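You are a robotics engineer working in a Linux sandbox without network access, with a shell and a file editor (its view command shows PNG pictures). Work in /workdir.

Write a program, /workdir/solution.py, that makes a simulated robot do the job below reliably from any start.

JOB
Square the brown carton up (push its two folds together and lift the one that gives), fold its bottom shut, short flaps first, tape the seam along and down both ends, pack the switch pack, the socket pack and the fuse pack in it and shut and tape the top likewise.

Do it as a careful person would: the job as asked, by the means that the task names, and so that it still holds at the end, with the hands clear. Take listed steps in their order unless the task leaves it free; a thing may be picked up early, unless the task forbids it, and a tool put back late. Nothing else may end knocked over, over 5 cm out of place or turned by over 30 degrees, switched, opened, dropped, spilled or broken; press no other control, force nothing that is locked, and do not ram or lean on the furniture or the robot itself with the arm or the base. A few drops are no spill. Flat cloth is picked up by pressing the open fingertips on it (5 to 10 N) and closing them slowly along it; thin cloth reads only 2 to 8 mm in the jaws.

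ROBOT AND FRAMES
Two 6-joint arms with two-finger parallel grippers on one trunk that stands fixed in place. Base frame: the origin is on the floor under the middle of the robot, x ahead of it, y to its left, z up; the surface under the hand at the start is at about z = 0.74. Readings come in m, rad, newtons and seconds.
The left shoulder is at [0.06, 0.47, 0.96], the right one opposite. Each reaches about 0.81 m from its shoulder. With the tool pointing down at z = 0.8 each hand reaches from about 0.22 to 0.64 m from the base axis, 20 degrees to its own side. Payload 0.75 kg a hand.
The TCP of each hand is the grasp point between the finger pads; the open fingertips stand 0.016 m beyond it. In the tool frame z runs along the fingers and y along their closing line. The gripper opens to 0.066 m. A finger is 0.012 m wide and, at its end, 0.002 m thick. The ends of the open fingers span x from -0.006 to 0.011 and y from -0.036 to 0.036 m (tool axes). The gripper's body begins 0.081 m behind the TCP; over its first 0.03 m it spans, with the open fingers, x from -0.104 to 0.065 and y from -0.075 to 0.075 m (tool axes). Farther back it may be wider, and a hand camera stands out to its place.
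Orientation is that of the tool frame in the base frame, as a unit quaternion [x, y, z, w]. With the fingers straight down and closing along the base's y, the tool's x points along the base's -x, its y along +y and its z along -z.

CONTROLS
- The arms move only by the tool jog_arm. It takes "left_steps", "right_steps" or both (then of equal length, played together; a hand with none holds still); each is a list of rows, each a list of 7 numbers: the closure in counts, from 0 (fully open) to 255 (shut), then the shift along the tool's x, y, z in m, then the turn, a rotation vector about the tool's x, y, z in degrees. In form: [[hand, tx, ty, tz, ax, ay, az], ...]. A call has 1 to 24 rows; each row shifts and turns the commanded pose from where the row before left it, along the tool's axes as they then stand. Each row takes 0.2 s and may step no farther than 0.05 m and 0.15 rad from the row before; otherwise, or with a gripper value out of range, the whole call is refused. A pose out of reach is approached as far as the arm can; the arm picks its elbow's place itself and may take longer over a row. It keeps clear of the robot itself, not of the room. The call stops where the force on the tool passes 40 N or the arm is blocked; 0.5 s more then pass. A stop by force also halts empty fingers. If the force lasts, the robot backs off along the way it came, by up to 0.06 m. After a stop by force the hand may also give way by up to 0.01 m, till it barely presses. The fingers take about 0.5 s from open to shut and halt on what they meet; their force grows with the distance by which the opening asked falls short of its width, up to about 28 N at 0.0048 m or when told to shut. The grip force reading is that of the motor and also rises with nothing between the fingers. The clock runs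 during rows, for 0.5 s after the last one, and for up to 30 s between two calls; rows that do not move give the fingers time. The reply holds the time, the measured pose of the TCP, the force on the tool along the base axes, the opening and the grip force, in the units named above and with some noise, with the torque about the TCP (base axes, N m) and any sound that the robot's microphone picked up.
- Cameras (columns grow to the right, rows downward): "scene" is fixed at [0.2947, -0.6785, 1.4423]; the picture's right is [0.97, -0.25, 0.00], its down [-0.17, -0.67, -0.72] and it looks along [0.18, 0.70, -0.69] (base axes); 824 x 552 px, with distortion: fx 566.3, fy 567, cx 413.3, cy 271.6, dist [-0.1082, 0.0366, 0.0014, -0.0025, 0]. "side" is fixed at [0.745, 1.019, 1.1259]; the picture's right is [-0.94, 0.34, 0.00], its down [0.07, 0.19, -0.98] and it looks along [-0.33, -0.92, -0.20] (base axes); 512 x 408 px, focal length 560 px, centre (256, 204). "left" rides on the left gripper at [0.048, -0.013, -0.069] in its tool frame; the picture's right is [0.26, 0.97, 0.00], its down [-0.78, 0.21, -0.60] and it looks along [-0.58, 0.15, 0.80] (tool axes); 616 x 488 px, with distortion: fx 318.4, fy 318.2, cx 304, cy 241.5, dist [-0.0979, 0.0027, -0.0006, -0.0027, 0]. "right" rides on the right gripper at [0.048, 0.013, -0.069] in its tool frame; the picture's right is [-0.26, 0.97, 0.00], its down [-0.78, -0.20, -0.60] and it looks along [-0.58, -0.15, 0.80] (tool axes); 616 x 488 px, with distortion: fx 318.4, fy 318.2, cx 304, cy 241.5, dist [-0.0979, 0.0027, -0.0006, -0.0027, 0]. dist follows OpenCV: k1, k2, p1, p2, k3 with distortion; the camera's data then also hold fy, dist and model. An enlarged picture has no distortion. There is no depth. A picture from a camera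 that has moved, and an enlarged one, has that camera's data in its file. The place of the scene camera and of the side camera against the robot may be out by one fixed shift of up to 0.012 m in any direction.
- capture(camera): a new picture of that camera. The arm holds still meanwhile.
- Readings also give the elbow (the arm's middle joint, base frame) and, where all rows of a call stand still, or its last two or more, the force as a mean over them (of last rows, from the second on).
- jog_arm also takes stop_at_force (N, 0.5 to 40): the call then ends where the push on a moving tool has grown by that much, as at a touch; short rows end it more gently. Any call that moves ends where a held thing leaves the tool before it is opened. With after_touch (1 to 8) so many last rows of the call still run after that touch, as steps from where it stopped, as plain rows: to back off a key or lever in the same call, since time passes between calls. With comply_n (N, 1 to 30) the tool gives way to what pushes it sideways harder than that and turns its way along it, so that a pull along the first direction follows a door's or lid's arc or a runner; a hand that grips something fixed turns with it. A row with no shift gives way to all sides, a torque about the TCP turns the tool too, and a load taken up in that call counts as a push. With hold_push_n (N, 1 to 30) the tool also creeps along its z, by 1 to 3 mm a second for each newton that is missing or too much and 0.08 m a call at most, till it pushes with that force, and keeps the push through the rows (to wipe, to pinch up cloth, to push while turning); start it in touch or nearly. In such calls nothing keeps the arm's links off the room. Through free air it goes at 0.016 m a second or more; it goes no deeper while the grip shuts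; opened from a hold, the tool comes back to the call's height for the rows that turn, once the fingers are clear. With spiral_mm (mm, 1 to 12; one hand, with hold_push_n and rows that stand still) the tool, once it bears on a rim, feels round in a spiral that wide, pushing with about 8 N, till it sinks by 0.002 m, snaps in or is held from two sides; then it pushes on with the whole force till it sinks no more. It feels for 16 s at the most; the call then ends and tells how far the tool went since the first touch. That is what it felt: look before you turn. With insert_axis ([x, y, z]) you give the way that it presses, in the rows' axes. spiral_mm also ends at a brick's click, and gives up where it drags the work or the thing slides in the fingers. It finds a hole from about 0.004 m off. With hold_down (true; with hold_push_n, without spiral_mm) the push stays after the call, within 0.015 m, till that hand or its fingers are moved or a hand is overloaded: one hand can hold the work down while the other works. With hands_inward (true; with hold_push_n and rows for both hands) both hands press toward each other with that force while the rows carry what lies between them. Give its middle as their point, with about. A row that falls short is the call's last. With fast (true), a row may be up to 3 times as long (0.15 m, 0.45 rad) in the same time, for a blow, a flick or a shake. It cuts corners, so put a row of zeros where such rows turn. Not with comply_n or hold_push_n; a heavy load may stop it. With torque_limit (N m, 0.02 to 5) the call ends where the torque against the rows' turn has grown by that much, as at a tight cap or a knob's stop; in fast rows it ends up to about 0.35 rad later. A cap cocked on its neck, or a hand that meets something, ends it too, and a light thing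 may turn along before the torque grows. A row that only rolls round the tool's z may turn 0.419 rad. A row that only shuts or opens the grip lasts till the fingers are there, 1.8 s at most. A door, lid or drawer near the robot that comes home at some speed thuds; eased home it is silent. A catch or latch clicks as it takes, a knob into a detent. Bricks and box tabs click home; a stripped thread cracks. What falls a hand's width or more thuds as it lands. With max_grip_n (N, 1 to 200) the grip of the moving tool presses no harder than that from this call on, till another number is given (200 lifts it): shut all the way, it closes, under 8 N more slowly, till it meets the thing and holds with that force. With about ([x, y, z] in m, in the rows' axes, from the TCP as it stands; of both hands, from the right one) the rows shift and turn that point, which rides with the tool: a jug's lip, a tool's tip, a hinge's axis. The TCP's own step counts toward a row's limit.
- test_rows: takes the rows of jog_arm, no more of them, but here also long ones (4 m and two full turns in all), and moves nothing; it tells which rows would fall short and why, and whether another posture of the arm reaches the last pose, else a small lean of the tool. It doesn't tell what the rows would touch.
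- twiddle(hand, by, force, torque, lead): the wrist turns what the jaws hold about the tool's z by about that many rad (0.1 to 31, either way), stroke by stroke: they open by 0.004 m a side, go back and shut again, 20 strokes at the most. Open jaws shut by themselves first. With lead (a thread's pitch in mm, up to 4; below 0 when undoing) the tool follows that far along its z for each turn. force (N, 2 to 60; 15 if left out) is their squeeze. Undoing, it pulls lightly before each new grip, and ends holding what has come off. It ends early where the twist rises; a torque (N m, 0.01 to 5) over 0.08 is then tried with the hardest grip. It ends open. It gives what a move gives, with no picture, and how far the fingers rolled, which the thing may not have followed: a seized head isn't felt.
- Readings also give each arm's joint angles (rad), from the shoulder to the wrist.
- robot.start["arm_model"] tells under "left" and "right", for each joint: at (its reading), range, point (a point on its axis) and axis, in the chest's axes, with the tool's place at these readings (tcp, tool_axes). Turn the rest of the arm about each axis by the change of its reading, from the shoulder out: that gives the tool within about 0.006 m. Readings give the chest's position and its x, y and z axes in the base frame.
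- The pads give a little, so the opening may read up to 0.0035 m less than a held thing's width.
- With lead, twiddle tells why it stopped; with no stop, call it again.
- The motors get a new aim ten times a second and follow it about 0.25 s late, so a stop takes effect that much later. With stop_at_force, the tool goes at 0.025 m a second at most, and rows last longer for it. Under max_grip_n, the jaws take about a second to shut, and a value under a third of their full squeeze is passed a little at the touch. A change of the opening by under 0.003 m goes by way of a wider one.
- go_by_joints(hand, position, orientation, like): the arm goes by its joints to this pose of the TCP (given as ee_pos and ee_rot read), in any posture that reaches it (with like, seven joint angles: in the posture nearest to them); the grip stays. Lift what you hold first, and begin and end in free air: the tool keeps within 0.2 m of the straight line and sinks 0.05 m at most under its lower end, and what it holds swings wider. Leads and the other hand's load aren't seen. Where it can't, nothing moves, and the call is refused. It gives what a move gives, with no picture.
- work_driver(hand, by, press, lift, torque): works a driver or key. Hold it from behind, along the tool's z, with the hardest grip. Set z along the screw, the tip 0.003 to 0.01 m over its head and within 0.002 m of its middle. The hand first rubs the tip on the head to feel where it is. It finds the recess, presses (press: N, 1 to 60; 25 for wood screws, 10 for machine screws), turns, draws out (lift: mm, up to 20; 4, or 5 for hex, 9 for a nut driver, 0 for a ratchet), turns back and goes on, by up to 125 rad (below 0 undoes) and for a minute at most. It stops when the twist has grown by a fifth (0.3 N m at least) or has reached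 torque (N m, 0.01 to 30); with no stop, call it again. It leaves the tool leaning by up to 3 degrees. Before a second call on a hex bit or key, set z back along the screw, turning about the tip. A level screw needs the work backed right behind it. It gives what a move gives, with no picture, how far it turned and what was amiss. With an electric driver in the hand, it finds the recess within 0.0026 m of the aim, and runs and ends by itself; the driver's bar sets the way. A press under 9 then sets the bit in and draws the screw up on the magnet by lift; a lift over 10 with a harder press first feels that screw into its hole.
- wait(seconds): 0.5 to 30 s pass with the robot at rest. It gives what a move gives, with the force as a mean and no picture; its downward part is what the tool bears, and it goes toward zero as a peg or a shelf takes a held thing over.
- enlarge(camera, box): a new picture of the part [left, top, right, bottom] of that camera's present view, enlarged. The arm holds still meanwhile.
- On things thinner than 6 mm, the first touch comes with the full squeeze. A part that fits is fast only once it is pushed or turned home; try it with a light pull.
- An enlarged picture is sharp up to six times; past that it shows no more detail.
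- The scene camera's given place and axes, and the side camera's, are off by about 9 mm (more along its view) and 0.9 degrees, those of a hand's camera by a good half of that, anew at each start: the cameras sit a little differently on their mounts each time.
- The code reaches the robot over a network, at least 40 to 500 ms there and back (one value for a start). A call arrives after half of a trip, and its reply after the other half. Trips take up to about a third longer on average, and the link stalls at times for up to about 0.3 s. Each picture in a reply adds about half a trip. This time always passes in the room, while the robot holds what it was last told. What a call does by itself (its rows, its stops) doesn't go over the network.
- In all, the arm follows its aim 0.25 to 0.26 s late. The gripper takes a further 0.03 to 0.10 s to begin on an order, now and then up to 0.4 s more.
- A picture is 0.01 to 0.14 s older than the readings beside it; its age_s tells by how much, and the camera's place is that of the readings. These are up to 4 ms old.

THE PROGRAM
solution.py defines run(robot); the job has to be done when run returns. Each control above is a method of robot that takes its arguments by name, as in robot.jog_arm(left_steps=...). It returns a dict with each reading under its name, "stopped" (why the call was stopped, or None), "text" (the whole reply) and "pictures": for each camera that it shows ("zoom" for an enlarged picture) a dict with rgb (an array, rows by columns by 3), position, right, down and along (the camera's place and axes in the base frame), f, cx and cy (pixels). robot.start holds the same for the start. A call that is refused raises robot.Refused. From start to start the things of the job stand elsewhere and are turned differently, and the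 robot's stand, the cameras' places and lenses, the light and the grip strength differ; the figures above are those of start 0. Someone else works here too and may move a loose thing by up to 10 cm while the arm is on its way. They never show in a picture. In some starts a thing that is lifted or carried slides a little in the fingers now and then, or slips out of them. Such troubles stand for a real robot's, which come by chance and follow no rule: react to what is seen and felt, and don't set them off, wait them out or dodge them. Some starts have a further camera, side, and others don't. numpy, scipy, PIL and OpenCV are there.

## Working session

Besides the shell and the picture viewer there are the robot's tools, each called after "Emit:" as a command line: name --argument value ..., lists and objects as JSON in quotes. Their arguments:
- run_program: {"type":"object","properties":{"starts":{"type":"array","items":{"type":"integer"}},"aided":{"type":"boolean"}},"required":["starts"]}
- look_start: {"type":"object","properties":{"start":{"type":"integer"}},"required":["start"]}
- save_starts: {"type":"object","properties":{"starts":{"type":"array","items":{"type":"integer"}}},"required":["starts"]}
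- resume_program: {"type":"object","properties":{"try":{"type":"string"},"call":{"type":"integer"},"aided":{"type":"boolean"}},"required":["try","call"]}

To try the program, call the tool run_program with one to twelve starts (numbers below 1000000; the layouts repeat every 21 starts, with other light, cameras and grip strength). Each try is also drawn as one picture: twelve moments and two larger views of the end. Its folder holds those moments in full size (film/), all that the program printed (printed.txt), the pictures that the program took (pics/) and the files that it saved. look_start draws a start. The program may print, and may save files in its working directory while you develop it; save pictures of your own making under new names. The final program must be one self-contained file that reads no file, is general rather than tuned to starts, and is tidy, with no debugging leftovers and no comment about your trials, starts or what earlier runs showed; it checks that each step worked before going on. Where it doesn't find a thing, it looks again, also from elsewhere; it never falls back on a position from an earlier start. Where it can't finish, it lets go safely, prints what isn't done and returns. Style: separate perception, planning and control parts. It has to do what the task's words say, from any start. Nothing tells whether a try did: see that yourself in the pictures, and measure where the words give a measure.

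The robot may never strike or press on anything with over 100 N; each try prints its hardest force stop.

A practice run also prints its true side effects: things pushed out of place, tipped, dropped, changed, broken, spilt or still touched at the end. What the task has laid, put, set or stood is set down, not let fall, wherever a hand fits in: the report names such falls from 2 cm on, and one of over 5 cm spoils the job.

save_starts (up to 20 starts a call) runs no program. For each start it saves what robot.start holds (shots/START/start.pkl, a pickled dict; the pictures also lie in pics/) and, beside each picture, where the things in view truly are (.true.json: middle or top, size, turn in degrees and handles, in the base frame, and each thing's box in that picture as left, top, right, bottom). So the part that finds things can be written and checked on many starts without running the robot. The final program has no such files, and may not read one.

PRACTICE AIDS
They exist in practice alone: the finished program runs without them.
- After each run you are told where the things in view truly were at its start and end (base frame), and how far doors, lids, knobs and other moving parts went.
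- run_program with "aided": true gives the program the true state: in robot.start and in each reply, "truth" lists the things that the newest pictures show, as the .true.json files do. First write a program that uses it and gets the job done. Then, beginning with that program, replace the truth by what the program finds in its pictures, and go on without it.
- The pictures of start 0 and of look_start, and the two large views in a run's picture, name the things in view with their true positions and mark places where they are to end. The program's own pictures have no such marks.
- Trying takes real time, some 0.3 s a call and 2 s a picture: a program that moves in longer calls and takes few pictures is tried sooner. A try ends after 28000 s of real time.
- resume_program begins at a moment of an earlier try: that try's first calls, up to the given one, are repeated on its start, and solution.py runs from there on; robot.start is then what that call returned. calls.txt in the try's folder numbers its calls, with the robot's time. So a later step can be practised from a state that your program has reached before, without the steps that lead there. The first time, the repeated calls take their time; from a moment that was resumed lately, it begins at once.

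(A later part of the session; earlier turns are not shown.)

```bash
cd /workdir && cat src/p5_moves.py
```

```text
# ======================================================================================
# Planning: where things go
# ======================================================================================

DOWN = np.diag([-1.0, 1.0, -1.0])
WORK = Carton(0.38, -0.09, -40, lying=False, corner=90)    # both hands reach all sides of it here
RELAY = block("relay", (0.49, -0.05, 0), (0.6, 0.07, 1))    # where the right hand leaves a pack for the left
LANE = 0.33                                      # how far from the flat carton's middle the hands reach out low
PACKING_LEAN = {"switch pack": 30, "socket pack": 30, "fuse pack": 10}


def outline(half):
    """Points round a rectangle, at a height at which the packs and the gun are met."""
    return Box("", vec(0, 0, 0), np.eye(3), vec(*half[:2], 0)).edges(0.012)[0][::2] * vec(*half[:2], 0) + 0.765 * Z


def laid(points, places):
    """The points moved to each place (x, y, yaw)."""
    turned = points @ np.swapaxes(axis_turns(2, np.radians(places[..., 2])), -1, -2)
    return turned + (places * vec(1, 1, 0))[..., None, :]


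def gap(points, boxes):
    return np.min([box.distance(points).min(-1) for box in boxes] + [np.ones(points.shape[:-2])], axis=0)


def pack_gap(pack, boxes):
    return gap(laid(outline(np.array(pack.size) / 2), vec(pack.x, pack.y, pack.yaw)), boxes)


def stretch(points, shoulder):
    """How far points on the table lie beyond the place where that shoulder's hand can surely slide things."""
    return np.linalg.norm(points[..., :2] - shoulder[:2], axis=-1) - 0.69


def is_inside(carton, pack):
    return carton.ground().distance(pack.centre) < -0.02


def is_near(thing, place, distance, angle):
    return np.linalg.norm(thing.centre - place.centre) < distance and abs(wrap(thing.yaw - place.yaw)) < angle


def nearer_hand(arms, point):
    """The hand that is to look at a point: the left one, unless it lies well to the right."""
    left, right = (np.linalg.norm(arms[hand].shoulder - point) for hand in HANDS)
    return "left" if left < right + 0.1 else "right"


def with_corner(carton, corner, slid=0.0):
    """The lying carton opened to another angle, its left fold having slid by so much."""
    x, y, _ = carton.centre + (0.075 * (cos(corner) - cos(carton.corner)) + slid) * carton.axes[:, 0]
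    return replace(carton, x=x, y=y, corner=corner)


def work_place(scene):
    """Where the carton is to stand bottom up: as near to the best place as the table's edge and the gun allow."""
    def room(carton):
        ground = carton.ground()
        return min(gap(laid(outline(ground.half), vec(carton.x, carton.y, carton.yaw)), scene.gun.boxes()), 0.07)

    x = max(WORK.x, scene.table.corners()[:, 0].min() + 0.095)
    return max((replace(WORK, x=x, y=WORK.y + 0.01 * k, yaw=WORK.yaw + 1.5 * k) for k in range(5)), key=room)


def packing_place(work):
    """Where the carton is to stand on its bottom, which suits the left hand better."""
    ahead = max(0.004, work.x - WORK.x - 0.02)
    return replace(work, x=WORK.x + ahead, y=max(work.y, WORK.y + 0.02 + ahead / 2), yaw=WORK.yaw - 3)


def work_zone(work):
    """The ground that the standing carton and the hands at its ends take."""
    return [carton.ground().grown(by) for carton in (work, packing_place(work)) for by in (0.025, vec(0.07, -0.025, 0))]


def squaring_zone(flat):
    """The ground that the flat carton and the hands at its folds take."""
    ground = flat.ground()
    lane = block("lane", (-LANE, -0.022, -1), (LANE, 0.022, 1))
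    return [ground.grown(0.012), lane.placed(ground.centre, ground.axes)]


def strongest_squeeze(places, shoulder):
    """The force with which the arms can push along a carton's length at each place (x, y, yaw) and not count as blocked."""
    across = axis_turns(2, np.radians(places[..., 2]))[..., :2, 1]
    levers = [np.abs(((places[..., :2] - shoulder[:2] * (1, side)) * across).sum(-1)) for side in (1, -1)]
    return 10.6 / np.maximum(*levers)


def squaring_place(scene, shoulder):
    """The place for the flat carton that leaves room at both folds and needs the least to be moved.

    If the carton is moved at all, it is to end with some room to spare. A pack that lies
    out of the left shoulder's reach has to be able to pass behind it.
    """
    farthest = 0.46 if all(stretch(pack.centre, shoulder) < 0.03 for pack in scene.packs.values()) else 0.385
    flat, fixed, options = scene.carton, scene.gun.boxes() + scene.fixtures + [PLATFORM], []
    shifts = np.array([[dx, dy, 0] for dx, dy in itertools.product(np.linspace(-0.14, 0.14, 29), repeat=2)])
    for yaw in {flat.yaw, -80, -88, -96}:
        turned = replace(flat, yaw=yaw)
        places = vec(flat.x, flat.y, yaw) + shifts
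        rim = laid(outline(flat.ground().half), places)
        lane = laid(outline((LANE, 0.015)), places)
        moved = np.linalg.norm(shifts, axis=1) + abs(yaw - flat.yaw) / 1000
        spare = 0.01 * (moved > 1e-6)
        faults = np.array([0.006 - gap(rim, fixed), 0.012 - gap(lane, fixed), 0.19 - rim[..., 0].min(-1),
                           -0.05 - scene.on_table(rim).min(-1), places[:, 0] - farthest, -0.235 - places[:, 1],
                           (23.5 - strongest_squeeze(places, shoulder)) / 100])
        cost = 30 * np.maximum(faults + spare, 0).sum(0) + moved + 6 * spare
        for pack in scene.packs.values():
            points = laid(outline(np.array(pack.size) / 2), vec(pack.x, pack.y, pack.yaw)) - shifts[:, None]
            cost += 0.07 * (gap(points, squaring_zone(turned)) < spare)
        options.append((cost.min(), *places[cost.argmin()]))
    _, x, y, yaw = min(options)
    return replace(flat, x=x, y=y, yaw=yaw)


def pack_places(scene, pack, zone, work, shoulder):
    """Places to which a pack can slide, with how bad each is: in the zone, or awkward to pack from.

    The first one is where it lies now.
    """
    steps = np.linspace(-0.18, 0.18, 25)
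    moves = np.array([(0, 0, 0), *itertools.product(steps, steps, range(-90, 91, 15))])
    start, rim = vec(pack.x, pack.y, pack.yaw), outline(np.array(pack.size) / 2)
    others = [box for own in scene.packs.values() if own.name != pack.name for box in own.boxes()]
    solid = others + scene.gun.boxes() + scene.fixtures + [scene.carton.ground(), PLATFORM]
    for share in (1, 0.75, 0.5, 0.3, 0.15):
        points = laid(rim, start + share * moves)
        free = gap(points, solid) >= min(0.012 * share, gap(laid(rim, start), solid) - 0.001)
        borne = (scene.on_table(points).min(-1) >= -0.02) & ((scene.on_table(points.mean(-2)) >= 0.034) | (share < 1))
        moves = moves[free & borne | ~moves.any(1)]
    places = start + moves
    points, lean = laid(rim, places), PACKING_LEAN[pack.name]
    wrists = laid((HAND + TIP[2]) * np.array([[sign * sin(lean), 0, cos(lean)] for sign in (1, -1)]), places)
    reach = np.linalg.norm(wrists + 0.755 * Z - shoulder, axis=-1).min(-1)
    awkward = np.maximum([reach - 0.555, 0.025 - gap(points, others), 0.1 - gap(points, [work.ground()]),
                          0.25 - points[..., 0].min(-1)], 0).sum(0)
    return places, 10 * np.maximum(0.014 - gap(points, zone), 0) + np.where(stretch(places, shoulder) < 0.005, awkward, 0.3)


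# ======================================================================================
# Planning: the hands' moves for each step
# ======================================================================================

def sliding_plans(thing, goal, spot, size):
    """Press the open fingertips on a spot of a thing's top and slide it. Labels are openings."""
    plans = []
    for bearing, lean in itertools.product(range(0, 360, 30), (-36, -27, -15, 0, 15, 27, 36)):
        chord = min(size[0] / max(abs(sin(bearing)), 0.01), size[1] / max(abs(cos(bearing)), 0.01))
        grip = Grip(spot + TIP_WIDTH / 2 * abs(sin(lean)) * Z, turn(Z, bearing) @ turn(Y, -lean) @ DOWN)
        (start, tool), (end, end_tool) = (grip.on(vec(x, y, TABLE), turn(Z, yaw)) for x, y, yaw in (thing, goal))
        opening = min(OPEN, chord - 0.026)
        plans.append(Plan([[(start + 0.06 * Z, tool)], [(start, tool)], [(end, end_tool)], [(end + 0.06 * Z, end_tool)]],
                          abs(lean) / 100 + 20 * (OPEN - opening), opening))
    return plans


def shoving_plans(arm, flat, goal):
    """Two hands slide the flat carton, each by its own half, so that it follows their turn."""
    spot = vec(-0.135, 0, 0.0085) if arm.hand == "left" else vec(0.08, 0, 0.011)
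    return sliding_plans((flat.x, flat.y, flat.yaw), (goal.x, goal.y, goal.yaw), spot, (1, 1))


# The carton only gives if each fold is pushed at the height of its crease. With the rear finger on
# the table, the leaning hand's opening sets the height of the front one.
SQUARING_OPENINGS = {"left": 0.0, "right": 0.009}
SQUARING = [(5, 9, 13), (20, 30), (40, 55, 70, 90, 105)]     # angles of the walls, stage by stage
OVER_SQUARE = TABLE + 0.111                      # pressed down to here, the lifted fold springs back to square
SQUARING_SLIDE = 0.05                            # the left fold comes in by this much, away from the packs


def squaring_plans(arm, carton):
    """Fingertips push the two folds together, and the right one lifts its fold past square.

    Stages: over the fold, beside it, against it, those of SQUARING, and the left hand's retreat.
    """
    u = carton.axes[:, 0]
    inward = u if arm.hand == "left" else -u
    left = vec(carton.x, carton.y, TABLE) - (0.11 + 0.075 * cos(carton.corner)) * u
    half = SQUARING_OPENINGS[arm.hand] / 2 + TIP_THICKNESS
    plans = []
    for sign, aside in itertools.product((1, -1), (0, -15, 15) if arm.hand == "left" else (0,)):
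        def pose(angle, past=0.002, up=0.0):
            angle = max(angle, carton.corner)
            fold = left + (carton.corner < 10) * np.interp(angle, (30, 70), (0, 1)) * (SQUARING_SLIDE * u + 0.002 * Z)
            if arm.hand == "left":
                lean = np.interp(angle, (30, 80), (30, 48))
                tool = turn(u, aside * min((lean - 30) / 10, 1)) @ frame(pointing((u, lean)), sign * u)
            else:
                fold = fold + 0.22 * u + 0.15 * (cos(angle) * u + sin(angle - 2) * Z)
                tool = frame(pointing((-u, 30)), sign * u)
            point = fold + (past - half * cos(30)) * inward + (half * sin(30) + up) * Z
            return point, arm.within_reach(point, tool)

        ends = [(0, 0), (-0.025, 0.008), (-0.055, 0.035)] if arm.hand == "left" else [(0.014, -0.012), *[(0.02, -0.022)] * 2]
        plans.append(Plan([[pose(0, -0.012, 0.06)], [pose(0, -0.012, 0.008), pose(0, -0.008, 0.002)],
                           [pose(0, up=0.0015), pose(0)], *[[pose(angle) for angle in angles] for angles in SQUARING],
                           [pose(105, past, up) for past, up in ends]], abs(aside) / 40))
    return plans


def turning_plans(arm, carton, goal, roll):
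    """Three fingertips clamp the end walls, lift the carton, roll it and set it down.

    The right hand is open and rolls; the left one is shut and serves as a pivot.
    Stages: above, beside, touching, carrying, setting down, letting go, away.
    """
    spot = 0.01 * (Y if carton.lying else -Z if roll else 0 * Z)
    level = turn(Z, -carton.yaw) @ carton.axes
    high, bearing = vec(goal.x - 0.005, goal.y + 0.005, 0.95), -70
    if arm.hand == "left":
        inward, twists, tilts = X, (0, 180, 25, 155, 205, 335), itertools.product((30, 42), (30, 42))
    else:
        inward, twists = -X, [k + twist for k in (0, 180) for twist in (0, -25, 25, -50, 50)]
        tilts = itertools.product((-42, -28, 28, 42), (-45, -30, 30, 45))
    plans = []
    for (first, last), twist in itertools.product(tilts, twists):
        def pose(centre, yaw, rolled, tilt, apart=HALF_LENGTH + BOARD / 2):
            axes = turn(Z, yaw) @ turn(X, rolled) @ level
            tool = (turn(Z, yaw) if arm.hand == "left" else axes) @ turn(X, twist) @ frame(inward, Y)
            normal, way = tool[:, 2], -np.sign(np.cross(tool[:, 1], tool[:, 2])[2]) if arm.hand == "left" else 1
            tool = tool @ turn(Y, way * tilt)
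            point = centre + axes @ spot - apart * normal
            point = point - TIP_WIDTH / 2 * np.clip(3 * tool[:, 0] @ normal, -1, 1) * tool[:, 0]
            return point, arm.within_reach(point, tool) if apart > 0.12 or arm.hand == "left" else tool

        start, end = (carton.centre, carton.yaw, 0), (goal.centre, goal.yaw, roll)
        carry = [pose(carton.centre + 0.035 * Z, *start[1:], first)]
        carry += [pose(high, bearing, roll * share, 30 if arm.hand == "left" else (first + share * (last - first)) / 2)
                  for share in np.linspace(0, 1, abs(roll) // 30 + 1) if roll]
        plans.append(Plan([[pose(carton.centre + 0.12 * Z, *start[1:], first, 0.145)], [pose(*start, first, 0.131)],
                           [pose(*start, first)], carry + [pose(goal.centre + 0.04 * Z, *end[1:], last)],
                           [pose(goal.centre - 0.002 * Z, *end[1:], last)], [pose(*end, last, 0.128)],
                           [pose(goal.centre + 0.03 * Z, *end[1:], last, 0.129),
                            pose(goal.centre + 0.13 * Z, *end[1:], last, 0.148)]],
                          (abs(wrap(twist, 180)) + abs(first) + abs(last)) / 200))
    return plans


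def flap_plans(arm, carton, long, goal):
    """Shut fingers swing two facing flaps to the goal angle, pushing against each other.

    Stages: above, beside the flap, swinging, away.
    """
    side = (3 if arm.hand == "left" else 2) if long else (0 if arm.hand == "left" else 1)
    hinge, start = carton.hinge(side)[0], carton.upper[side]
    inward = unit(carton.hinge(side ^ 1)[0] - hinge)
    way = 1 if goal > 0 else -1
    if way < 0:
        leans = (-90, 0), (25, 20)
    else:
        leans = ((-30, 25, 92), (35, 30, 40)) if long else ((-60, 0, 60, 120, 158), (42, 27, 22, 13, 5))
    sweep = np.linspace(min(start, goal - 20) if way > 0 else start, goal, 9)
    if long and arm.hand == "left":
        aside = (25, 38, 0), (15, 30, 0), (10, 15, 0.3)
    else:
        aside = (0, 0, 0), (8, 0, 0.2), *([(8, -12, 0.4), (8, 12, 0.4)] if long else [])
    plans = []
    for sign, (upright, along, cost) in itertools.product((1, -1), aside):
        def pose(angle, radius=None):
            radius = radius or np.interp(angle, (25, 82) if long else (110, 158), (0.057, 0.047))
            point = hinge + radius * (cos(angle) * Z + sin(angle) * inward)
            point = point + way * BOARD * (sin(angle) * Z - cos(angle) * inward)
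            slant = pointing((inward, np.interp(angle, *leans) - upright), (carton.axes[:, 0], along))
            return point, arm.within_reach(point, frame(slant, sign * inward))

        before = sweep[0] - way * 20
        away = [pose(0.65 * goal, 0.062 if long else 0.057), pose(0.35 * goal, 0.075 if way > 0 else 0.062)]
        plans.append(Plan([[pose(np.clip(before + way * 8, -70, 20), 0.125)], [pose(before)],
                           [pose(angle) for angle in sweep], away + [pose(way * 10, 0.135)]], cost))
    return plans


def pressing_plans(arm, carton):
    """Shut fingers hold the nearer short flap down, out of the far long flap's way.

    Stages: above, over the flap, pressing it down, staying there, away.
    """
    u, w, _ = carton.axes.T
    end, across, depth = (-1, -0.02, -0.003) if arm.hand == "left" else (1, -0.028, -0.013)
    plans = []
    for sign, lean in itertools.product((1, -1), (25, 35, 45)):
        def pose(height):
            point = carton.at(end * 0.062, across, SHORT_HINGE + height)
            return point, arm.within_reach(point, frame(pointing((-end * u, lean)), sign * w))

        plans.append(Plan([[pose(0.11)], [pose(0.06)], [pose(0.035), pose(depth)], [pose(depth)] * len(TUCKING),
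                           [pose(depth), pose(0.03), pose(0.12)]], abs(lean - 35) / 50))
    return plans


TUCKING = ((20, OPEN), (44, OPEN), (44, 0.054), (44, 0.042))    # the right hand's tilt and opening


def tucking_plans(arm, carton):
    """The right hand's inner finger holds its short flap down and the outer one folds the far long flap on to it.

    The left hand holds the other short flap. Stages: above, over the flap, holding it down, folding, away.
    """
    if arm.hand == "left":
        return pressing_plans(arm, carton)
    u, w, _ = carton.axes.T
    plans = []
    for sign, lean in itertools.product((1, -1), (10, 20, 30)):
        def pose(across, height, tilt, opening=OPEN, back=0.0):
            tool = turn(u, tilt) @ frame(pointing((-u, lean)), sign * w)
            inner = carton.at(0.064, across, SHORT_HINGE + height) - back * tool[:, 2]
            point = inner + sign * opening / 2 * tool[:, 1]
            return point, arm.within_reach(point, tool)

        plans.append(Plan([[pose(0.056, 0.11, 8)], [pose(0.056, 0.05, 8)], [pose(0.032, 0.04, 5), pose(0.023, -0.014, 3)],
                           [pose(0.021, -0.014, *own) for own in TUCKING],
                           [pose(0.028, -0.012, 30), pose(0.03, -0.01, 30, back=0.04), pose(0.032, 0, 26, back=0.115)]],
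                          abs(lean - 20) / 50))
    return plans


def pack_grips(pack):
    """Grips across a pack, leaning along it. Each comes with a cost."""
    for end, roll, lean, shift in itertools.product((0, 180), (0, 180), (0, 8, 16, 24, 30, 36), (0, 0.012, 0.022, 0.03)):
        if shift < pack.size[0] / 3.5:
            point = turn(Z, end) @ vec(-shift, 0, 0.017 - pack.size[2] / 2)
            yield Grip(point, turn(Z, end) @ turn(Y, -lean) @ DOWN @ turn(Z, roll)), 15 * shift + lean / 200


def pack_slots(scene, pack):
    """Where a pack may go: the two large ones stacked at one end of the floor, the small one at the other."""
    carton, floor = scene.carton, TABLE + 2 * BOARD
    if pack.name == "fuse pack":
        places = [(along, yaw, floor) for along, yaw in ((-0.06, 0), (-0.06, 180), (-0.066, 90), (-0.066, -90))]
    else:
        foot = floor + (pack.name == "socket pack") * PACK_SIZES["switch pack"][2]
        places = [(0.047, yaw, foot) for yaw in (0, 180)]
    slots = [replace(pack, x=carton.at(along, 0, 0)[0], y=carton.at(along, 0, 0)[1], yaw=carton.yaw + yaw, foot=foot)
             for along, yaw, foot in places]
    others = [box for own in scene.packs.values() if own.name != pack.name for box in own.boxes()]
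    gaps = [min(pack_gap(slot, others), 0) for slot in slots]
    return [slot for slot, own in zip(slots, gaps) if own > max(gaps) - 0.003]


def picking_plan(pack, grip):
    point, tool = grip.on(pack.centre, pack.axes)
    return Plan([[(point + 0.06 * Z, tool)], [(point, tool)], [(point + 0.07 * Z, tool)]])


def placing_plan(carton, slot, grip):
    """Stages: over the carton, low inside it, set down, away. The gripper's body has to stay above the walls."""
    point, tool = grip.on(slot.centre, slot.axes)
    aside = carton.axes[:, 0] * (-0.009 if slot.name != "fuse pack" else 0)
    over = aside + (0.925 - slot.foot) * Z
    low = max(-0.002, TABLE + 2 * SHUT + 0.016 + 0.105 * tool[2, 2] - point[2])
    near = max(0.005, low) * Z
    return Plan([[(point + over, tool)], [(point + aside + near, tool)], [(point + near, tool), (point + low * Z, tool)],
                 [(point + over - 0.03 * Z, tool)]], 40 * low, slot)


# The hand slants along the gun's handle, so that the handle's end bears on the palm.
GUN_SLANT = turn(Y, -46) @ np.diag([1.0, -1.0, -1.0])
GUN_GRIP = Grip(vec(0.0455, 0, 0.003) + GUN_SLANT @ TIP, GUN_SLANT)


def gun_plans(gun):
    """The hand may come a little askew; the jaws then draw the gun into line."""
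    plans = []
    for askew in (0, -2, 2, -4, 4, -7, 7):
        point, tool = GUN_GRIP.on(gun.centre, gun.axes)
        plans.append(Plan([[(point + height * Z, turn(Z, askew) @ tool)] for height in (0.1, 0.03, 0, 0.055)],
                          abs(askew) / 10))
    return plans


END_RIPS = 3                                     # tape that covers an end is heard to rip off its roll this often
TRACKS = (-0.006, -0.011, 0.0, -0.006)           # where the roller is aimed beside the seam, try by try

# The roller's way: along the seam, over the shut flaps, and the gun's pitch. It is told into the
# card by as much as makes the soft arm press.
TAPING = {"ready": [(0.16, 0.03, 85)],
          "beside": [(0.147, -0.05, 85)] * 2,
          "up": [(0.106, -0.05, 85), (0.097, -0.05, 85), (0.098, -0.036, 85), (0.098, -0.022, 85), (0.098, -0.008, 85)],
          "over": [(0.092, 0.002, 85), (0.096, 0.009, 85)],
          "on": [(0.094, 0.005, 83), (0.082, 0.003, 77)],
          "held": [(0.068, 0.003, 72), (0.05, 0.002, 70), (0.028, 0.002, 70)],
          "along": [(0, 0.001, 65), (-0.03, 0, 60), (-0.06, -0.001, 52), (-0.09, -0.002, 45)],
          "last": [(-0.107, -0.002, 42)],
          "round": [(-0.121, 0, 40), (-0.14, -0.007, 37)],
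          "down": [(-0.112, -0.007, 36), *[(-0.105, height / 1000, 35) for height in range(-7, -48, -5)]],
          "cut": [(-0.126, -0.046, 60), (-0.16, -0.04, 62), (-0.165, 0.07, 66)]}


def taping_pose(carton, grip, along, height, pitch):
    axes = carton.axes @ turn(Y, pitch) @ turn(X, 90)
    return grip.on(carton.at(along, 0, SHUT + height) - axes @ ROLLER, axes)


def taping_plan(carton, grip, stages=tuple(TAPING)):
    return Plan([[taping_pose(carton, grip, *step) for step in TAPING[name]] for name in stages])


def holding_plans(arm, carton, astride):
    """The left hand holds the carton down: astride the seam at its end, or beside the tape in its middle.

    Stages: above, pressing, away.
    """
    u, w, _ = carton.axes.T
    if astride:
        options = [(carton.at(-0.075, 0, SHUT), frame(pointing((u, 48)), w) @ turn(Z, roll)) for roll in (0, 180)]
    else:
        options = [(carton.at(along, 0.055, SHUT), frame(pointing((u, lean), (-w, 60 - lean)), u) @ turn(Z, roll))
                   for along in (0.02, 0.04) for lean in (35, 22) for roll in range(0, 360, 45)]
    plans = []
    for point, tool in options:
        tool = arm.within_reach(point - 0.02 * Z, tool)
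        plans.append(Plan([[(point + 0.075 * Z, tool)], [(point - 0.003 * Z, tool)],
                           [(point + 0.02 * Z, tool), (point + 0.06 * Z - 0.07 * tool[:, 2], tool)]]))
    return plans


# ======================================================================================
# Control: the tape gun's roller
# ======================================================================================

class Roller:
    """Guides the held gun's roller over a carton. Places count along the seam, across it and over it.

    The gun gives way in the fingers when it presses, which the arm's readings do not show. Toward
    the card this is felt by touch; sideways it is allowed for by aiming at `track` off the seam.
    """

    def __init__(self, mover, carton, grip, track):
        self.mover, self.control, self.carton, self.grip = mover, mover.control, carton, grip
        self.track = self.aside = track
        self.give = np.zeros(3)

    def place(self):
        centre, axes = self.grip.carried(*self.control.pose("right"))
        return (centre + axes @ ROLLER - self.carton.at(0, 0, SHUT)) @ self.carton.axes + self.give

    def roll(self, way, face=None, step=0.004):
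        """Roll along the way, pressing on the face with that normal if there is one. Returns the sounds heard."""
        heard = len(self.control.sounds)
        for goal in way:
            for _ in range(5):
                place = self.go(*goal, step)
                if face is None or self.feel(place, face) < 0.0035:
                    break
        return self.control.sounds[heard:]

    def go(self, along, height, pitch, step):
        """Tell the roller to a place. Returns where it has got to."""
        point, tool = taping_pose(self.carton, self.grip, along, height, pitch)
        stopped = self.mover.follow({"right": [(point + self.carton.axes @ (self.aside * Y - self.give), tool)]}, step)
        self.control.check_hold("right", HANDLE_WIDTH)
        place = self.place()
        if stopped or abs(place[0] - along) > 0.042:
            raise Snag("the gun is held up")
        self.aside = np.clip(self.aside + 0.7 * (self.track - place[1]), -0.025, 0.015)
        return place

    def feel(self, place, face):
        """Note that the roller, which seems to be at the place, lies on the face. Returns how far the gun gave."""
        gave = abs(face[0]) * (HALF_LENGTH + BOARD / 2) + ROLLER_RADIUS - place @ face
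        self.give += gave * face
        if np.abs(self.give).max() > 0.042:
            raise Snag("the carton is not felt where it was seen")
        return gave

    def climb(self, way):
        """Raise the roller till it gets over the first corner. Returns the sounds heard."""
        self.give[0] = 0
        sounds = self.roll(way)
        while self.place()[0] > HALF_LENGTH + 0.001 and self.give[2] > -0.02:
            self.give[2] -= 0.003
            sounds += self.roll(way[-1:])
        return sounds

    def descend(self, way):
        """Roll down the last end till the tape covers it. Returns the sounds heard."""
        if self.place()[2] > 0.001:
            raise Snag("the roller does not get round the corner")
        sounds = []
        for goal in way:
            if sounds.count("rip") < END_RIPS:
                sounds += self.roll([goal], -X, 0.003)
        return sounds

    def lift_off(self):
        along, _, height = self.place()
        self.control.aim["right"] = self.control.measured("right")
        self.mover.shift("right", 0.12 * along * self.carton.axes[:, 0] + 0.01 * Z, 0.004)
        self.mover.shift("right", (0.1 - height) * Z, 0.01)
```

```bash
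cd /workdir && cat src/p3_control.py src/p4_planning.py
```

```text
# ======================================================================================
# Control
# ======================================================================================

FRICTION_LAG = vec(0.0045, 0.011, 0.009, 0.003, 0.003, 0.005)    # rad that each joint trails its aim
SOFTNESS = np.array([[0, 0.0026, 0.003, 0.014, 0.014, 0],        # rad that it gives for each N m of gravity
                     [0.0115, 0.0055, 0.004, 0.02, 0.011, 0.02]])    # and of a push
ROWS_PER_CALL = 24


class Control:
    """Plays joint paths as jog rows, with friction, gravity and the wanted push fed forward."""

    def __init__(self, robot):
        self.robot = robot
        self.arms = {hand: Arm(hand) for hand in HANDS}
        self.reading = robot.start
        self.sounds = []
        self.aim, self.command, self.trend, self.push = {}, {}, {}, {}
        self.opening = {hand: OPEN for hand in HANDS}
        self.adrift = set(HANDS)                 # hands whose commanded pose is not known exactly
        for hand in HANDS:
            self.take_over(hand)

    def note(self, reply):
        if "left_ee_pos" in reply:
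            self.reading = reply
        for line in reply.get("text", "").splitlines():
            if "heard:" in line:
                self.sounds += [sound.strip() for sound in line.split("heard:")[1].split(",")]
        return reply

    def measured(self, hand):
        """Joint angles now; they are worked out from the tool's pose, which is read more finely."""
        read = np.delete(self.reading[hand + "_joint angles"], 2)
        tool = Rotation.from_quat(self.reading[hand + "_ee_rot"]).as_matrix()
        fine = self.arms[hand].read_joints(np.array(self.reading[hand + "_ee_pos"]), tool, read[4] < 0)
        return fine if np.abs(fine - read).max() < 0.015 else read

    def take_over(self, hand):
        """Go on from where the hand is."""
        self.aim[hand] = self.measured(hand)
        self.command[hand] = self.arms[hand].read_pose(self.aim[hand])
        self.trend[hand], self.push[hand] = np.zeros(6), np.zeros(3)

    def pose(self, hand):
        return self.arms[hand].pose(self.measured(hand))

    def aimed(self, hand):
        return self.arms[hand].pose(self.aim[hand])

    def shortfall(self, hand):
        """From the fingertips to where they are told to be."""
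        return self.aimed(hand)[0] - self.pose(hand)[0]

    def width(self, hand):
        return self.reading[hand + "_grip_width"]

    def check_hold(self, hand, width):
        if abs(self.width(hand) - width) > 0.008:
            raise Slip(f"the {hand} hand lost what it held")

    def feed_forward(self, hand, q, trend, push):
        arm = self.arms[hand]
        ahead = q + FRICTION_LAG * trend - (SOFTNESS * arm.torques(q, push)).sum(0)
        return arm.read_pose(np.clip(ahead, JOINT_RANGE[:, 0] + 0.002, JOINT_RANGE[:, 1] - 0.002))

    def rows(self, hand, path, pushes):
        """Jog rows for a joint path, each with the state that it leaves. A new push sets in over the first rows."""
        closure = round(255 * (1 - self.opening[hand] / OPEN))
        last, trend, (point, tool) = self.aim[hand], self.trend[hand], self.command[hand]
        out = []
        for k, q in enumerate(path):
            trend = np.clip(trend + (q - last) / 0.0007, -1, 1)
            last, force = q, pushes[k] + (self.push[hand] - pushes[0]) * max(0, 1 - (k + 1) / min(len(path), 4))
            goal, goal_tool = self.feed_forward(hand, q, trend, force)
            shift, twist = tool.T @ (goal - point), to_rotvec(tool.T @ goal_tool)
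            shift *= min(1, 0.049 / max(np.linalg.norm(shift), 1e-9))
            twist *= min(1, 0.149 / max(np.linalg.norm(twist), 1e-9))
            point, tool = point + tool @ shift, tool @ from_rotvec(twist)
            out.append(([closure, *shift.tolist(), *np.degrees(twist).tolist()], (q, trend, force, (point, tool))))
        return out

    def play(self, paths, hold=0, push=None, squeeze=0, **options):
        """Play the hands' joint paths together. Returns why the move was stopped, or None.

        The fingertips push with the forces in `push`, and toward each other with `squeeze`.
        """
        count = max(len(path) for path in paths.values()) + hold
        paths = {hand: np.array([*path, *[path[-1]] * (count - len(path))]) for hand, path in paths.items()}
        pushes = {hand: np.zeros((count, 3)) + (push or {}).get(hand, 0) for hand in paths}
        if squeeze:
            tips = {hand: self.arms[hand].pose(path)[0] for hand, path in paths.items()}
            pushes = {hand: own + squeeze * unit(tips[other(hand)] - tips[hand]) for hand, own in pushes.items()}
        rows = {hand: self.rows(hand, path, pushes[hand]) for hand, path in paths.items()}
        for first in range(0, count, ROWS_PER_CALL):
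            parts = {hand: own[first:first + ROWS_PER_CALL] for hand, own in rows.items()}
            steps = {hand + "_steps": [row for row, _ in part] for hand, part in parts.items()}
            stopped = self.note(self.robot.jog_arm(**steps, **options))["stopped"]
            for hand, part in parts.items():
                self.aim[hand], self.trend[hand], self.push[hand], self.command[hand] = part[-1][1]
            if stopped or any(np.linalg.norm(self.shortfall(hand)) > 0.085 for hand in parts):
                for hand in HANDS:
                    self.take_over(hand)
                self.adrift = set(HANDS)
                return stopped or "an arm fell short"
        return None

    def settle(self, hand, tolerance=0.004):
        """In free air: put the hand on its aim by its joints if it has come to rest off it."""
        q = self.aim[hand]
        askew = np.linalg.norm(to_rotvec(self.pose(hand)[1].T @ self.aimed(hand)[1]))
        if hand not in self.adrift and np.linalg.norm(self.shortfall(hand)) < tolerance and askew < 0.025:
            return
        trend = np.clip((q - self.measured(hand)) / 0.003, -1, 1)
        point, tool = self.feed_forward(hand, q, trend, np.zeros(3))
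        try:
            self.note(self.robot.go_by_joints(hand=hand, position=point.tolist(), like=np.insert(q, 2, 0).tolist(),
                                              orientation=Rotation.from_matrix(tool).as_quat().tolist()))
        except self.robot.Refused:
            self.take_over(hand)
            return
        self.command[hand], self.trend[hand] = (point, tool), trend
        self.adrift.discard(hand)

    def grip(self, hand, opening, **options):
        self.opening[hand] = opening
        return self.play({hand: [self.aim[hand]]}, **options)

    def wait(self, seconds):
        self.note(self.robot.wait(seconds=seconds))

    def capture(self, hand):
        return self.note(self.robot.capture(camera=hand))["pictures"][hand]


# ======================================================================================
# Planning: paths
# ======================================================================================

@dataclass
class Plan:
    """One way to do a move with one hand: its stages are lists of fingertip poses."""
    stages: list
    cost: float = 0.0
    label: object = None
    path: np.ndarray = None
    room: float = -1.0
    score: float = -99.0


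class Planner:
    """Finds joint paths that keep the arms within their range and clear of the scene."""

    def __init__(self, control, scene):
        self.control, self.scene, self.arms = control, scene, control.arms
        self.random = np.random.default_rng(0)

    def clearance(self, hand, q, boxes, opening=None, touch=(), partner=None):
        """Least distance of each posture from the table, the boxes and the other arm.

        Fingers and load may touch what `touch` names; `partner` is the other arm's posture.
        """
        arm = self.arms[hand]
        centres, radii = arm.spheres(np.nan_to_num(q), self.control.opening[hand] if opening is None else opening)
        may_touch = np.arange(len(radii)) < FINGERS
        first = FINGERS + len(BODY_SPHERES)
        may_touch[first:first + len(arm.held)] = True
        gaps = centres[..., 2] - TABLE - radii + ("table" in touch) * may_touch
        for box in boxes:
            gaps = np.minimum(gaps, box.distance(centres) - radii + box.name.startswith(tuple(touch)) * may_touch)
        from_base = np.linalg.norm(centres - (arm.shoulder - 0.05 * Z), axis=-1) - 0.085 - radii
        gaps[..., :-4] = np.minimum(gaps, from_base)[..., :-4]
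        if partner is not None:
            others, other_radii = self.arms[other(hand)].spheres(partner, self.control.opening[other(hand)])
            apart = np.linalg.norm(centres[..., :, None, :] - others[..., None, :, :], axis=-1) - other_radii
            gaps = np.minimum(gaps, apart.min(-1) - radii)
        return gaps.min(-1)

    def rank(self, hand, plans, boxes, opening=None, touch=(), flips=(False, True), room=0.015):
        """The plans that the arm can follow, best first, each with its joint path."""
        arm, out = self.arms[hand], []
        for plan in plans:
            points, tools = interpolate([pose for stage in plan.stages for pose in stage])
            for flipped in flips:
                path = arm.joints(points, tools, flipped)
                margin = min(joint_margin(path).min(), 0.6 - np.abs(np.diff(path, axis=0)).max(initial=0))
                if not margin > 0.015:
                    continue
                gap = self.clearance(hand, path, boxes, opening, touch).min()
                travel = np.abs(path[0] - self.control.aim[hand]).sum()
                score = min(margin / 0.2, 1) + 2 * min(gap / room, 1) - plan.cost - 0.02 * travel
                out.append(replace(plan, path=path, room=gap, score=score))
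        return sorted(out, key=lambda plan: -plan.score)

    def pair(self, ranked, least=-0.004):
        """The best plans for both hands, of equally many stages, that keep the hands apart."""
        options = sorted(itertools.product(ranked["left"][:8], ranked["right"][:8]),
                         key=lambda both: -both[0].score - both[1].score)
        best = None
        for left, right in options:
            if min(left.room, right.room) < least:
                continue
            joints = {}
            for hand, plan in zip(HANDS, (left, right)):
                poses = [pose for stage in plan.stages for pose in stage]
                joints[hand] = self.arms[hand].joints(*map(np.array, zip(*poses)), plan.path[0, 4] < 0)
            apart = self.clearance("left", joints["left"], [], touch=("table",), partner=joints["right"]).min()
            score = left.score + right.score + 2 * min(apart / 0.015, 1)
            if apart > least and (best is None or score > best[0]):
                best = score, {"left": left, "right": right}
        if best is None:
            raise Failure("the hands cannot both reach their places")
        return best[1]

    def along(self, ways, step):
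        """Joint paths that take each hand straight through its poses, all in step."""
        ways = {hand: [self.control.aimed(hand), *poses] for hand, poses in ways.items()}
        paths = {hand: [] for hand in ways}
        for k in range(len(next(iter(ways.values()))) - 1):
            count = max(len(interpolate(way[k:k + 2], step, 0.11)[0]) - 1 for way in ways.values())
            share = np.arange(1, count + 1)[:, None] / count
            for hand, way in ways.items():
                (p0, r0), (p1, r1) = way[k:k + 2]
                paths[hand] += list(self.arms[hand].joints(
                    p0 + (p1 - p0) * share, r0 @ from_rotvec(to_rotvec(r0.T @ r1) * share),
                    self.control.aim[hand][4] < 0))
        for hand, path in paths.items():
            last = self.control.aim[hand]
            for k, q in enumerate(path):             # hold still at a pose that cannot be taken
                usable = np.abs(q - last).max() < 1.0 and np.all(np.abs(q - np.clip(q, *JOINT_RANGE.T)) < 0.1)
                path[k] = last = np.clip(q, *JOINT_RANGE.T) if usable else last
        return paths

    def joint_line(self, hand, postures):
        """Rows along straight joint moves. The wrist bends through straight with all else still."""
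        corners = [postures[0]]
        for a, b in zip(postures, postures[1:]):
            if a[4] * b[4] < 0:
                middle = a + (b - a) * a[4] / (a[4] - b[4])
                corners += [np.r_[middle[:4], math.copysign(0.26, end[4]), middle[5]] for end in (a, b)]
            corners.append(b)
        path = []
        for a, b in zip(corners, corners[1:]):
            points, tools = self.arms[hand].pose(a + (b - a) * np.linspace(0, 1, 9)[:, None])
            twists = np.arccos(np.clip(((tools[1:] * tools[:-1]).sum((1, 2)) - 1) / 2, -1, 1))
            count = math.ceil(max(8 * np.linalg.norm(np.diff(points, axis=0), axis=1).max() / 0.038,
                                  8 * twists.max() / 0.12, np.abs(b - a).max() / 0.15, 1))
            path += list(a + (b - a) * np.arange(1, count + 1)[:, None] / count)

    def transit(self, hand, goal, allowed=None):
        """A path through free air to the posture, or None. `allowed` may rule out postures."""
        arm, start = self.arms[hand], self.control.aim[hand]
        boxes, partner = self.scene.boxes(), self.control.aim[other(hand)]
        ends = self.clearance(hand, np.array([start, goal]), boxes, partner=partner)

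        def lifted(q, height):
            """The posture higher up. A wrist that is nearly straight stays as it is, so as not to spin."""
            point, tool = arm.pose(q)
            high = arm.joints(point + height * Z, arm.within_reach(point + height * Z, tool), q[4] < 0)
            return high if abs(q[4]) > 0.55 else np.r_[high[:3], q[3:]]

        def routes():
            for up, down in sorted(itertools.product((0, 0.06, 0.13, 0.2), repeat=2), key=sum):
                yield [lifted(q, height) for q, height in ((start, up), (goal, down)) if height]
            for attempt in range(400):
                spread = (0.1 + attempt / 600) * vec(1, 0.7, 0.7, 1.5, 1.2, 1.5)
                vias = [start + (goal - start) * share + spread * self.random.normal(vec(0, -1, 0, 0, 0, 0))
                        for share in ((0.5,), (0.2, 0.8))[attempt % 2]]
                if attempt % 3 == 0:
                    up, down = self.random.uniform(0.03, 0.15, 2)
                    vias = [lifted(start, up), *vias, lifted(goal, down)]
                yield vias

        best = None
        for vias in routes():
            if any(not joint_margin(q) > 0.05 for q in vias):
                continue
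            path = self.joint_line(hand, [start, *vias, goal])
            if allowed is not None and not allowed(path):
                continue
            points = arm.pose(path)[0]
            needed = np.minimum.reduce([np.full(len(path), 0.03)] + [
                gap - 0.004 + 0.15 * np.linalg.norm(points - arm.pose(q)[0], axis=1)
                for gap, q in zip(ends, (start, goal))])
            gaps = self.clearance(hand, path, boxes, partner=partner)
            spare = (gaps - needed).min()
            if spare >= 0:
                return path
            if np.all(gaps > np.minimum(needed - 0.012, 0.008)) and (best is None or spare > best[0]):
                best = spare, path
        return None if best is None else best[1]

    def viewpoints(self, hand, target, distance, slope, used, side):
        """Postures from which a hand's camera sees the target over the fingers, best first.

        The view should look down by about `slope`, differ from those from the places `used`
        and come from the level direction `side`, if there is one.
        """
        arm, partner = self.arms[hand], self.control.aim[other(hand)]
        bearing, down, roll, flipped = (own.ravel() for own in np.meshgrid(
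            np.arange(0, 360, 15), np.arange(25, 86, 10), np.arange(0, 360, 30), (False, True)))
        sight = axis_turns(2, np.radians(bearing)) @ axis_turns(1, np.radians(90 + down))
        tools = sight @ axis_turns(2, np.radians(roll)) @ turn(X, -15) @ arm.camera[1].T
        eyes = target - distance * sight[..., 2]
        q = arm.joints(eyes + tools @ (TIP - arm.camera[0]), tools, flipped)
        able = joint_margin(q) > 0.1
        q, eyes, down = q[able], eyes[able], down[able]
        gap = self.clearance(hand, q, self.scene.boxes(), OPEN, partner=partner)
        score = (np.minimum(joint_margin(q) / 0.3, 1) + 2 * np.minimum(gap / 0.05, 1) - np.abs(down - slope) / 25
                 - 0.2 * np.abs(q - self.control.aim[hand]).sum(1))
        if side is not None:
            score -= 4 * np.linalg.norm(unit((eyes - target)[:, :2]) - side[:2], axis=1)
        for place in used:
            score -= 3 * np.clip((unit(eyes - target) @ unit(place - target) - 0.6) / 0.4, 0, 1)
        centres, radii = self.arms[other(hand)].spheres(partner)
        for share in (0.35, 0.6, 0.85):
            apart = np.linalg.norm((target + share * (eyes - target))[:, None] - centres, axis=-1) - radii
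            score -= np.clip(1 - apart.min(1) / 0.08, 0, 2)
        return [q[k] for k in np.argsort(-score) if gap[k] > 0.025]


class Mover:
    """Carries out planned moves."""

    def __init__(self, control, planner):
        self.control, self.planner, self.arms = control, planner, control.arms

    def follow(self, ways, step=0.02, hold=0, **options):
        """Move the hands straight through their poses. Returns why they stopped, or None."""
        return self.control.play(self.planner.along(ways, step), hold, **options)

    def insist(self, ways, limit=0.025):
        """Follow the poses one by one, leading each hand by what the load holds it back.

        Returns whether the hands got through.
        """
        lead = {hand: np.zeros(3) for hand in ways}
        for poses in zip(*ways.values()):
            goals = dict(zip(ways, poses))
            if self.follow({hand: [(point + lead[hand], tool)] for hand, (point, tool) in goals.items()}, 0.01):
                return False
            for hand, (point, _) in goals.items():
                if np.linalg.norm(point - self.control.pose(hand)[0]) > 0.035:
                    return False
                behind = self.control.shortfall(hand)
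                lead[hand] = 0.8 * behind * min(1, limit / max(np.linalg.norm(behind), 1e-6))
        return True

    def shift(self, hand, by, step=0.02, **options):
        point, tool = self.control.aimed(hand)
        return self.follow({hand: [(point + by, tool)]}, step, **options)

    def try_reach(self, hand, goal, allowed=None, hold=0):
        """Bring a hand to a posture through free air. Returns whether it got there."""
        for _ in range(3):
            path = self.planner.transit(hand, goal, allowed)
            if path is None:
                break
            stopped = self.control.play({hand: path}, hold)
            if stopped and "left the tool" in stopped:
                if len(self.arms[hand].held):
                    raise Slip(f"the {hand} hand lost what it held")
            elif stopped:
                self.shift(hand, 0.03 * Z)
            elif np.abs(self.control.measured(hand) - goal).max() < 0.15:
                return True
            else:
                self.control.take_over(hand)
                self.control.adrift.add(hand)
        return False

    def reach(self, hand, goal, allowed=None):
        """Put a hand exactly into a posture, parking the other one if it is in the way."""
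        if not self.try_reach(hand, goal, allowed):
            if not len(self.arms[other(hand)].held):
                self.park(other(hand))
            if not self.try_reach(hand, goal, allowed):
                raise Failure(f"the {hand} hand finds no free way")
        self.control.settle(hand)

    def reach_both(self, goals):
        """Bring both hands to their postures, first the one whose goal the other does not block."""
        def blocked(hand):
            return self.planner.clearance(hand, goals[hand], [], touch=("table",),
                                          partner=self.control.aim[other(hand)]) < 0.03
        order = sorted(HANDS, key=blocked)
        if blocked(order[0]):
            self.park(order[1])
        for hand in order:
            self.reach(hand, goals[hand])
        if np.abs(self.control.aim[order[0]] - goals[order[0]]).max() > 0.05:
            self.reach(order[0], goals[order[0]])

    def park(self, hand):
        """Take a hand up to its own side, away from the table."""
        now = self.control.aim[hand]
        goal = vec(0.25, -0.35, 1.75, np.clip(now[3], -0.6, 0.6), math.copysign(0.8, now[4]), now[5])
        path = self.planner.transit(hand, goal)
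        if path is not None:
            self.control.play({hand: path})
```

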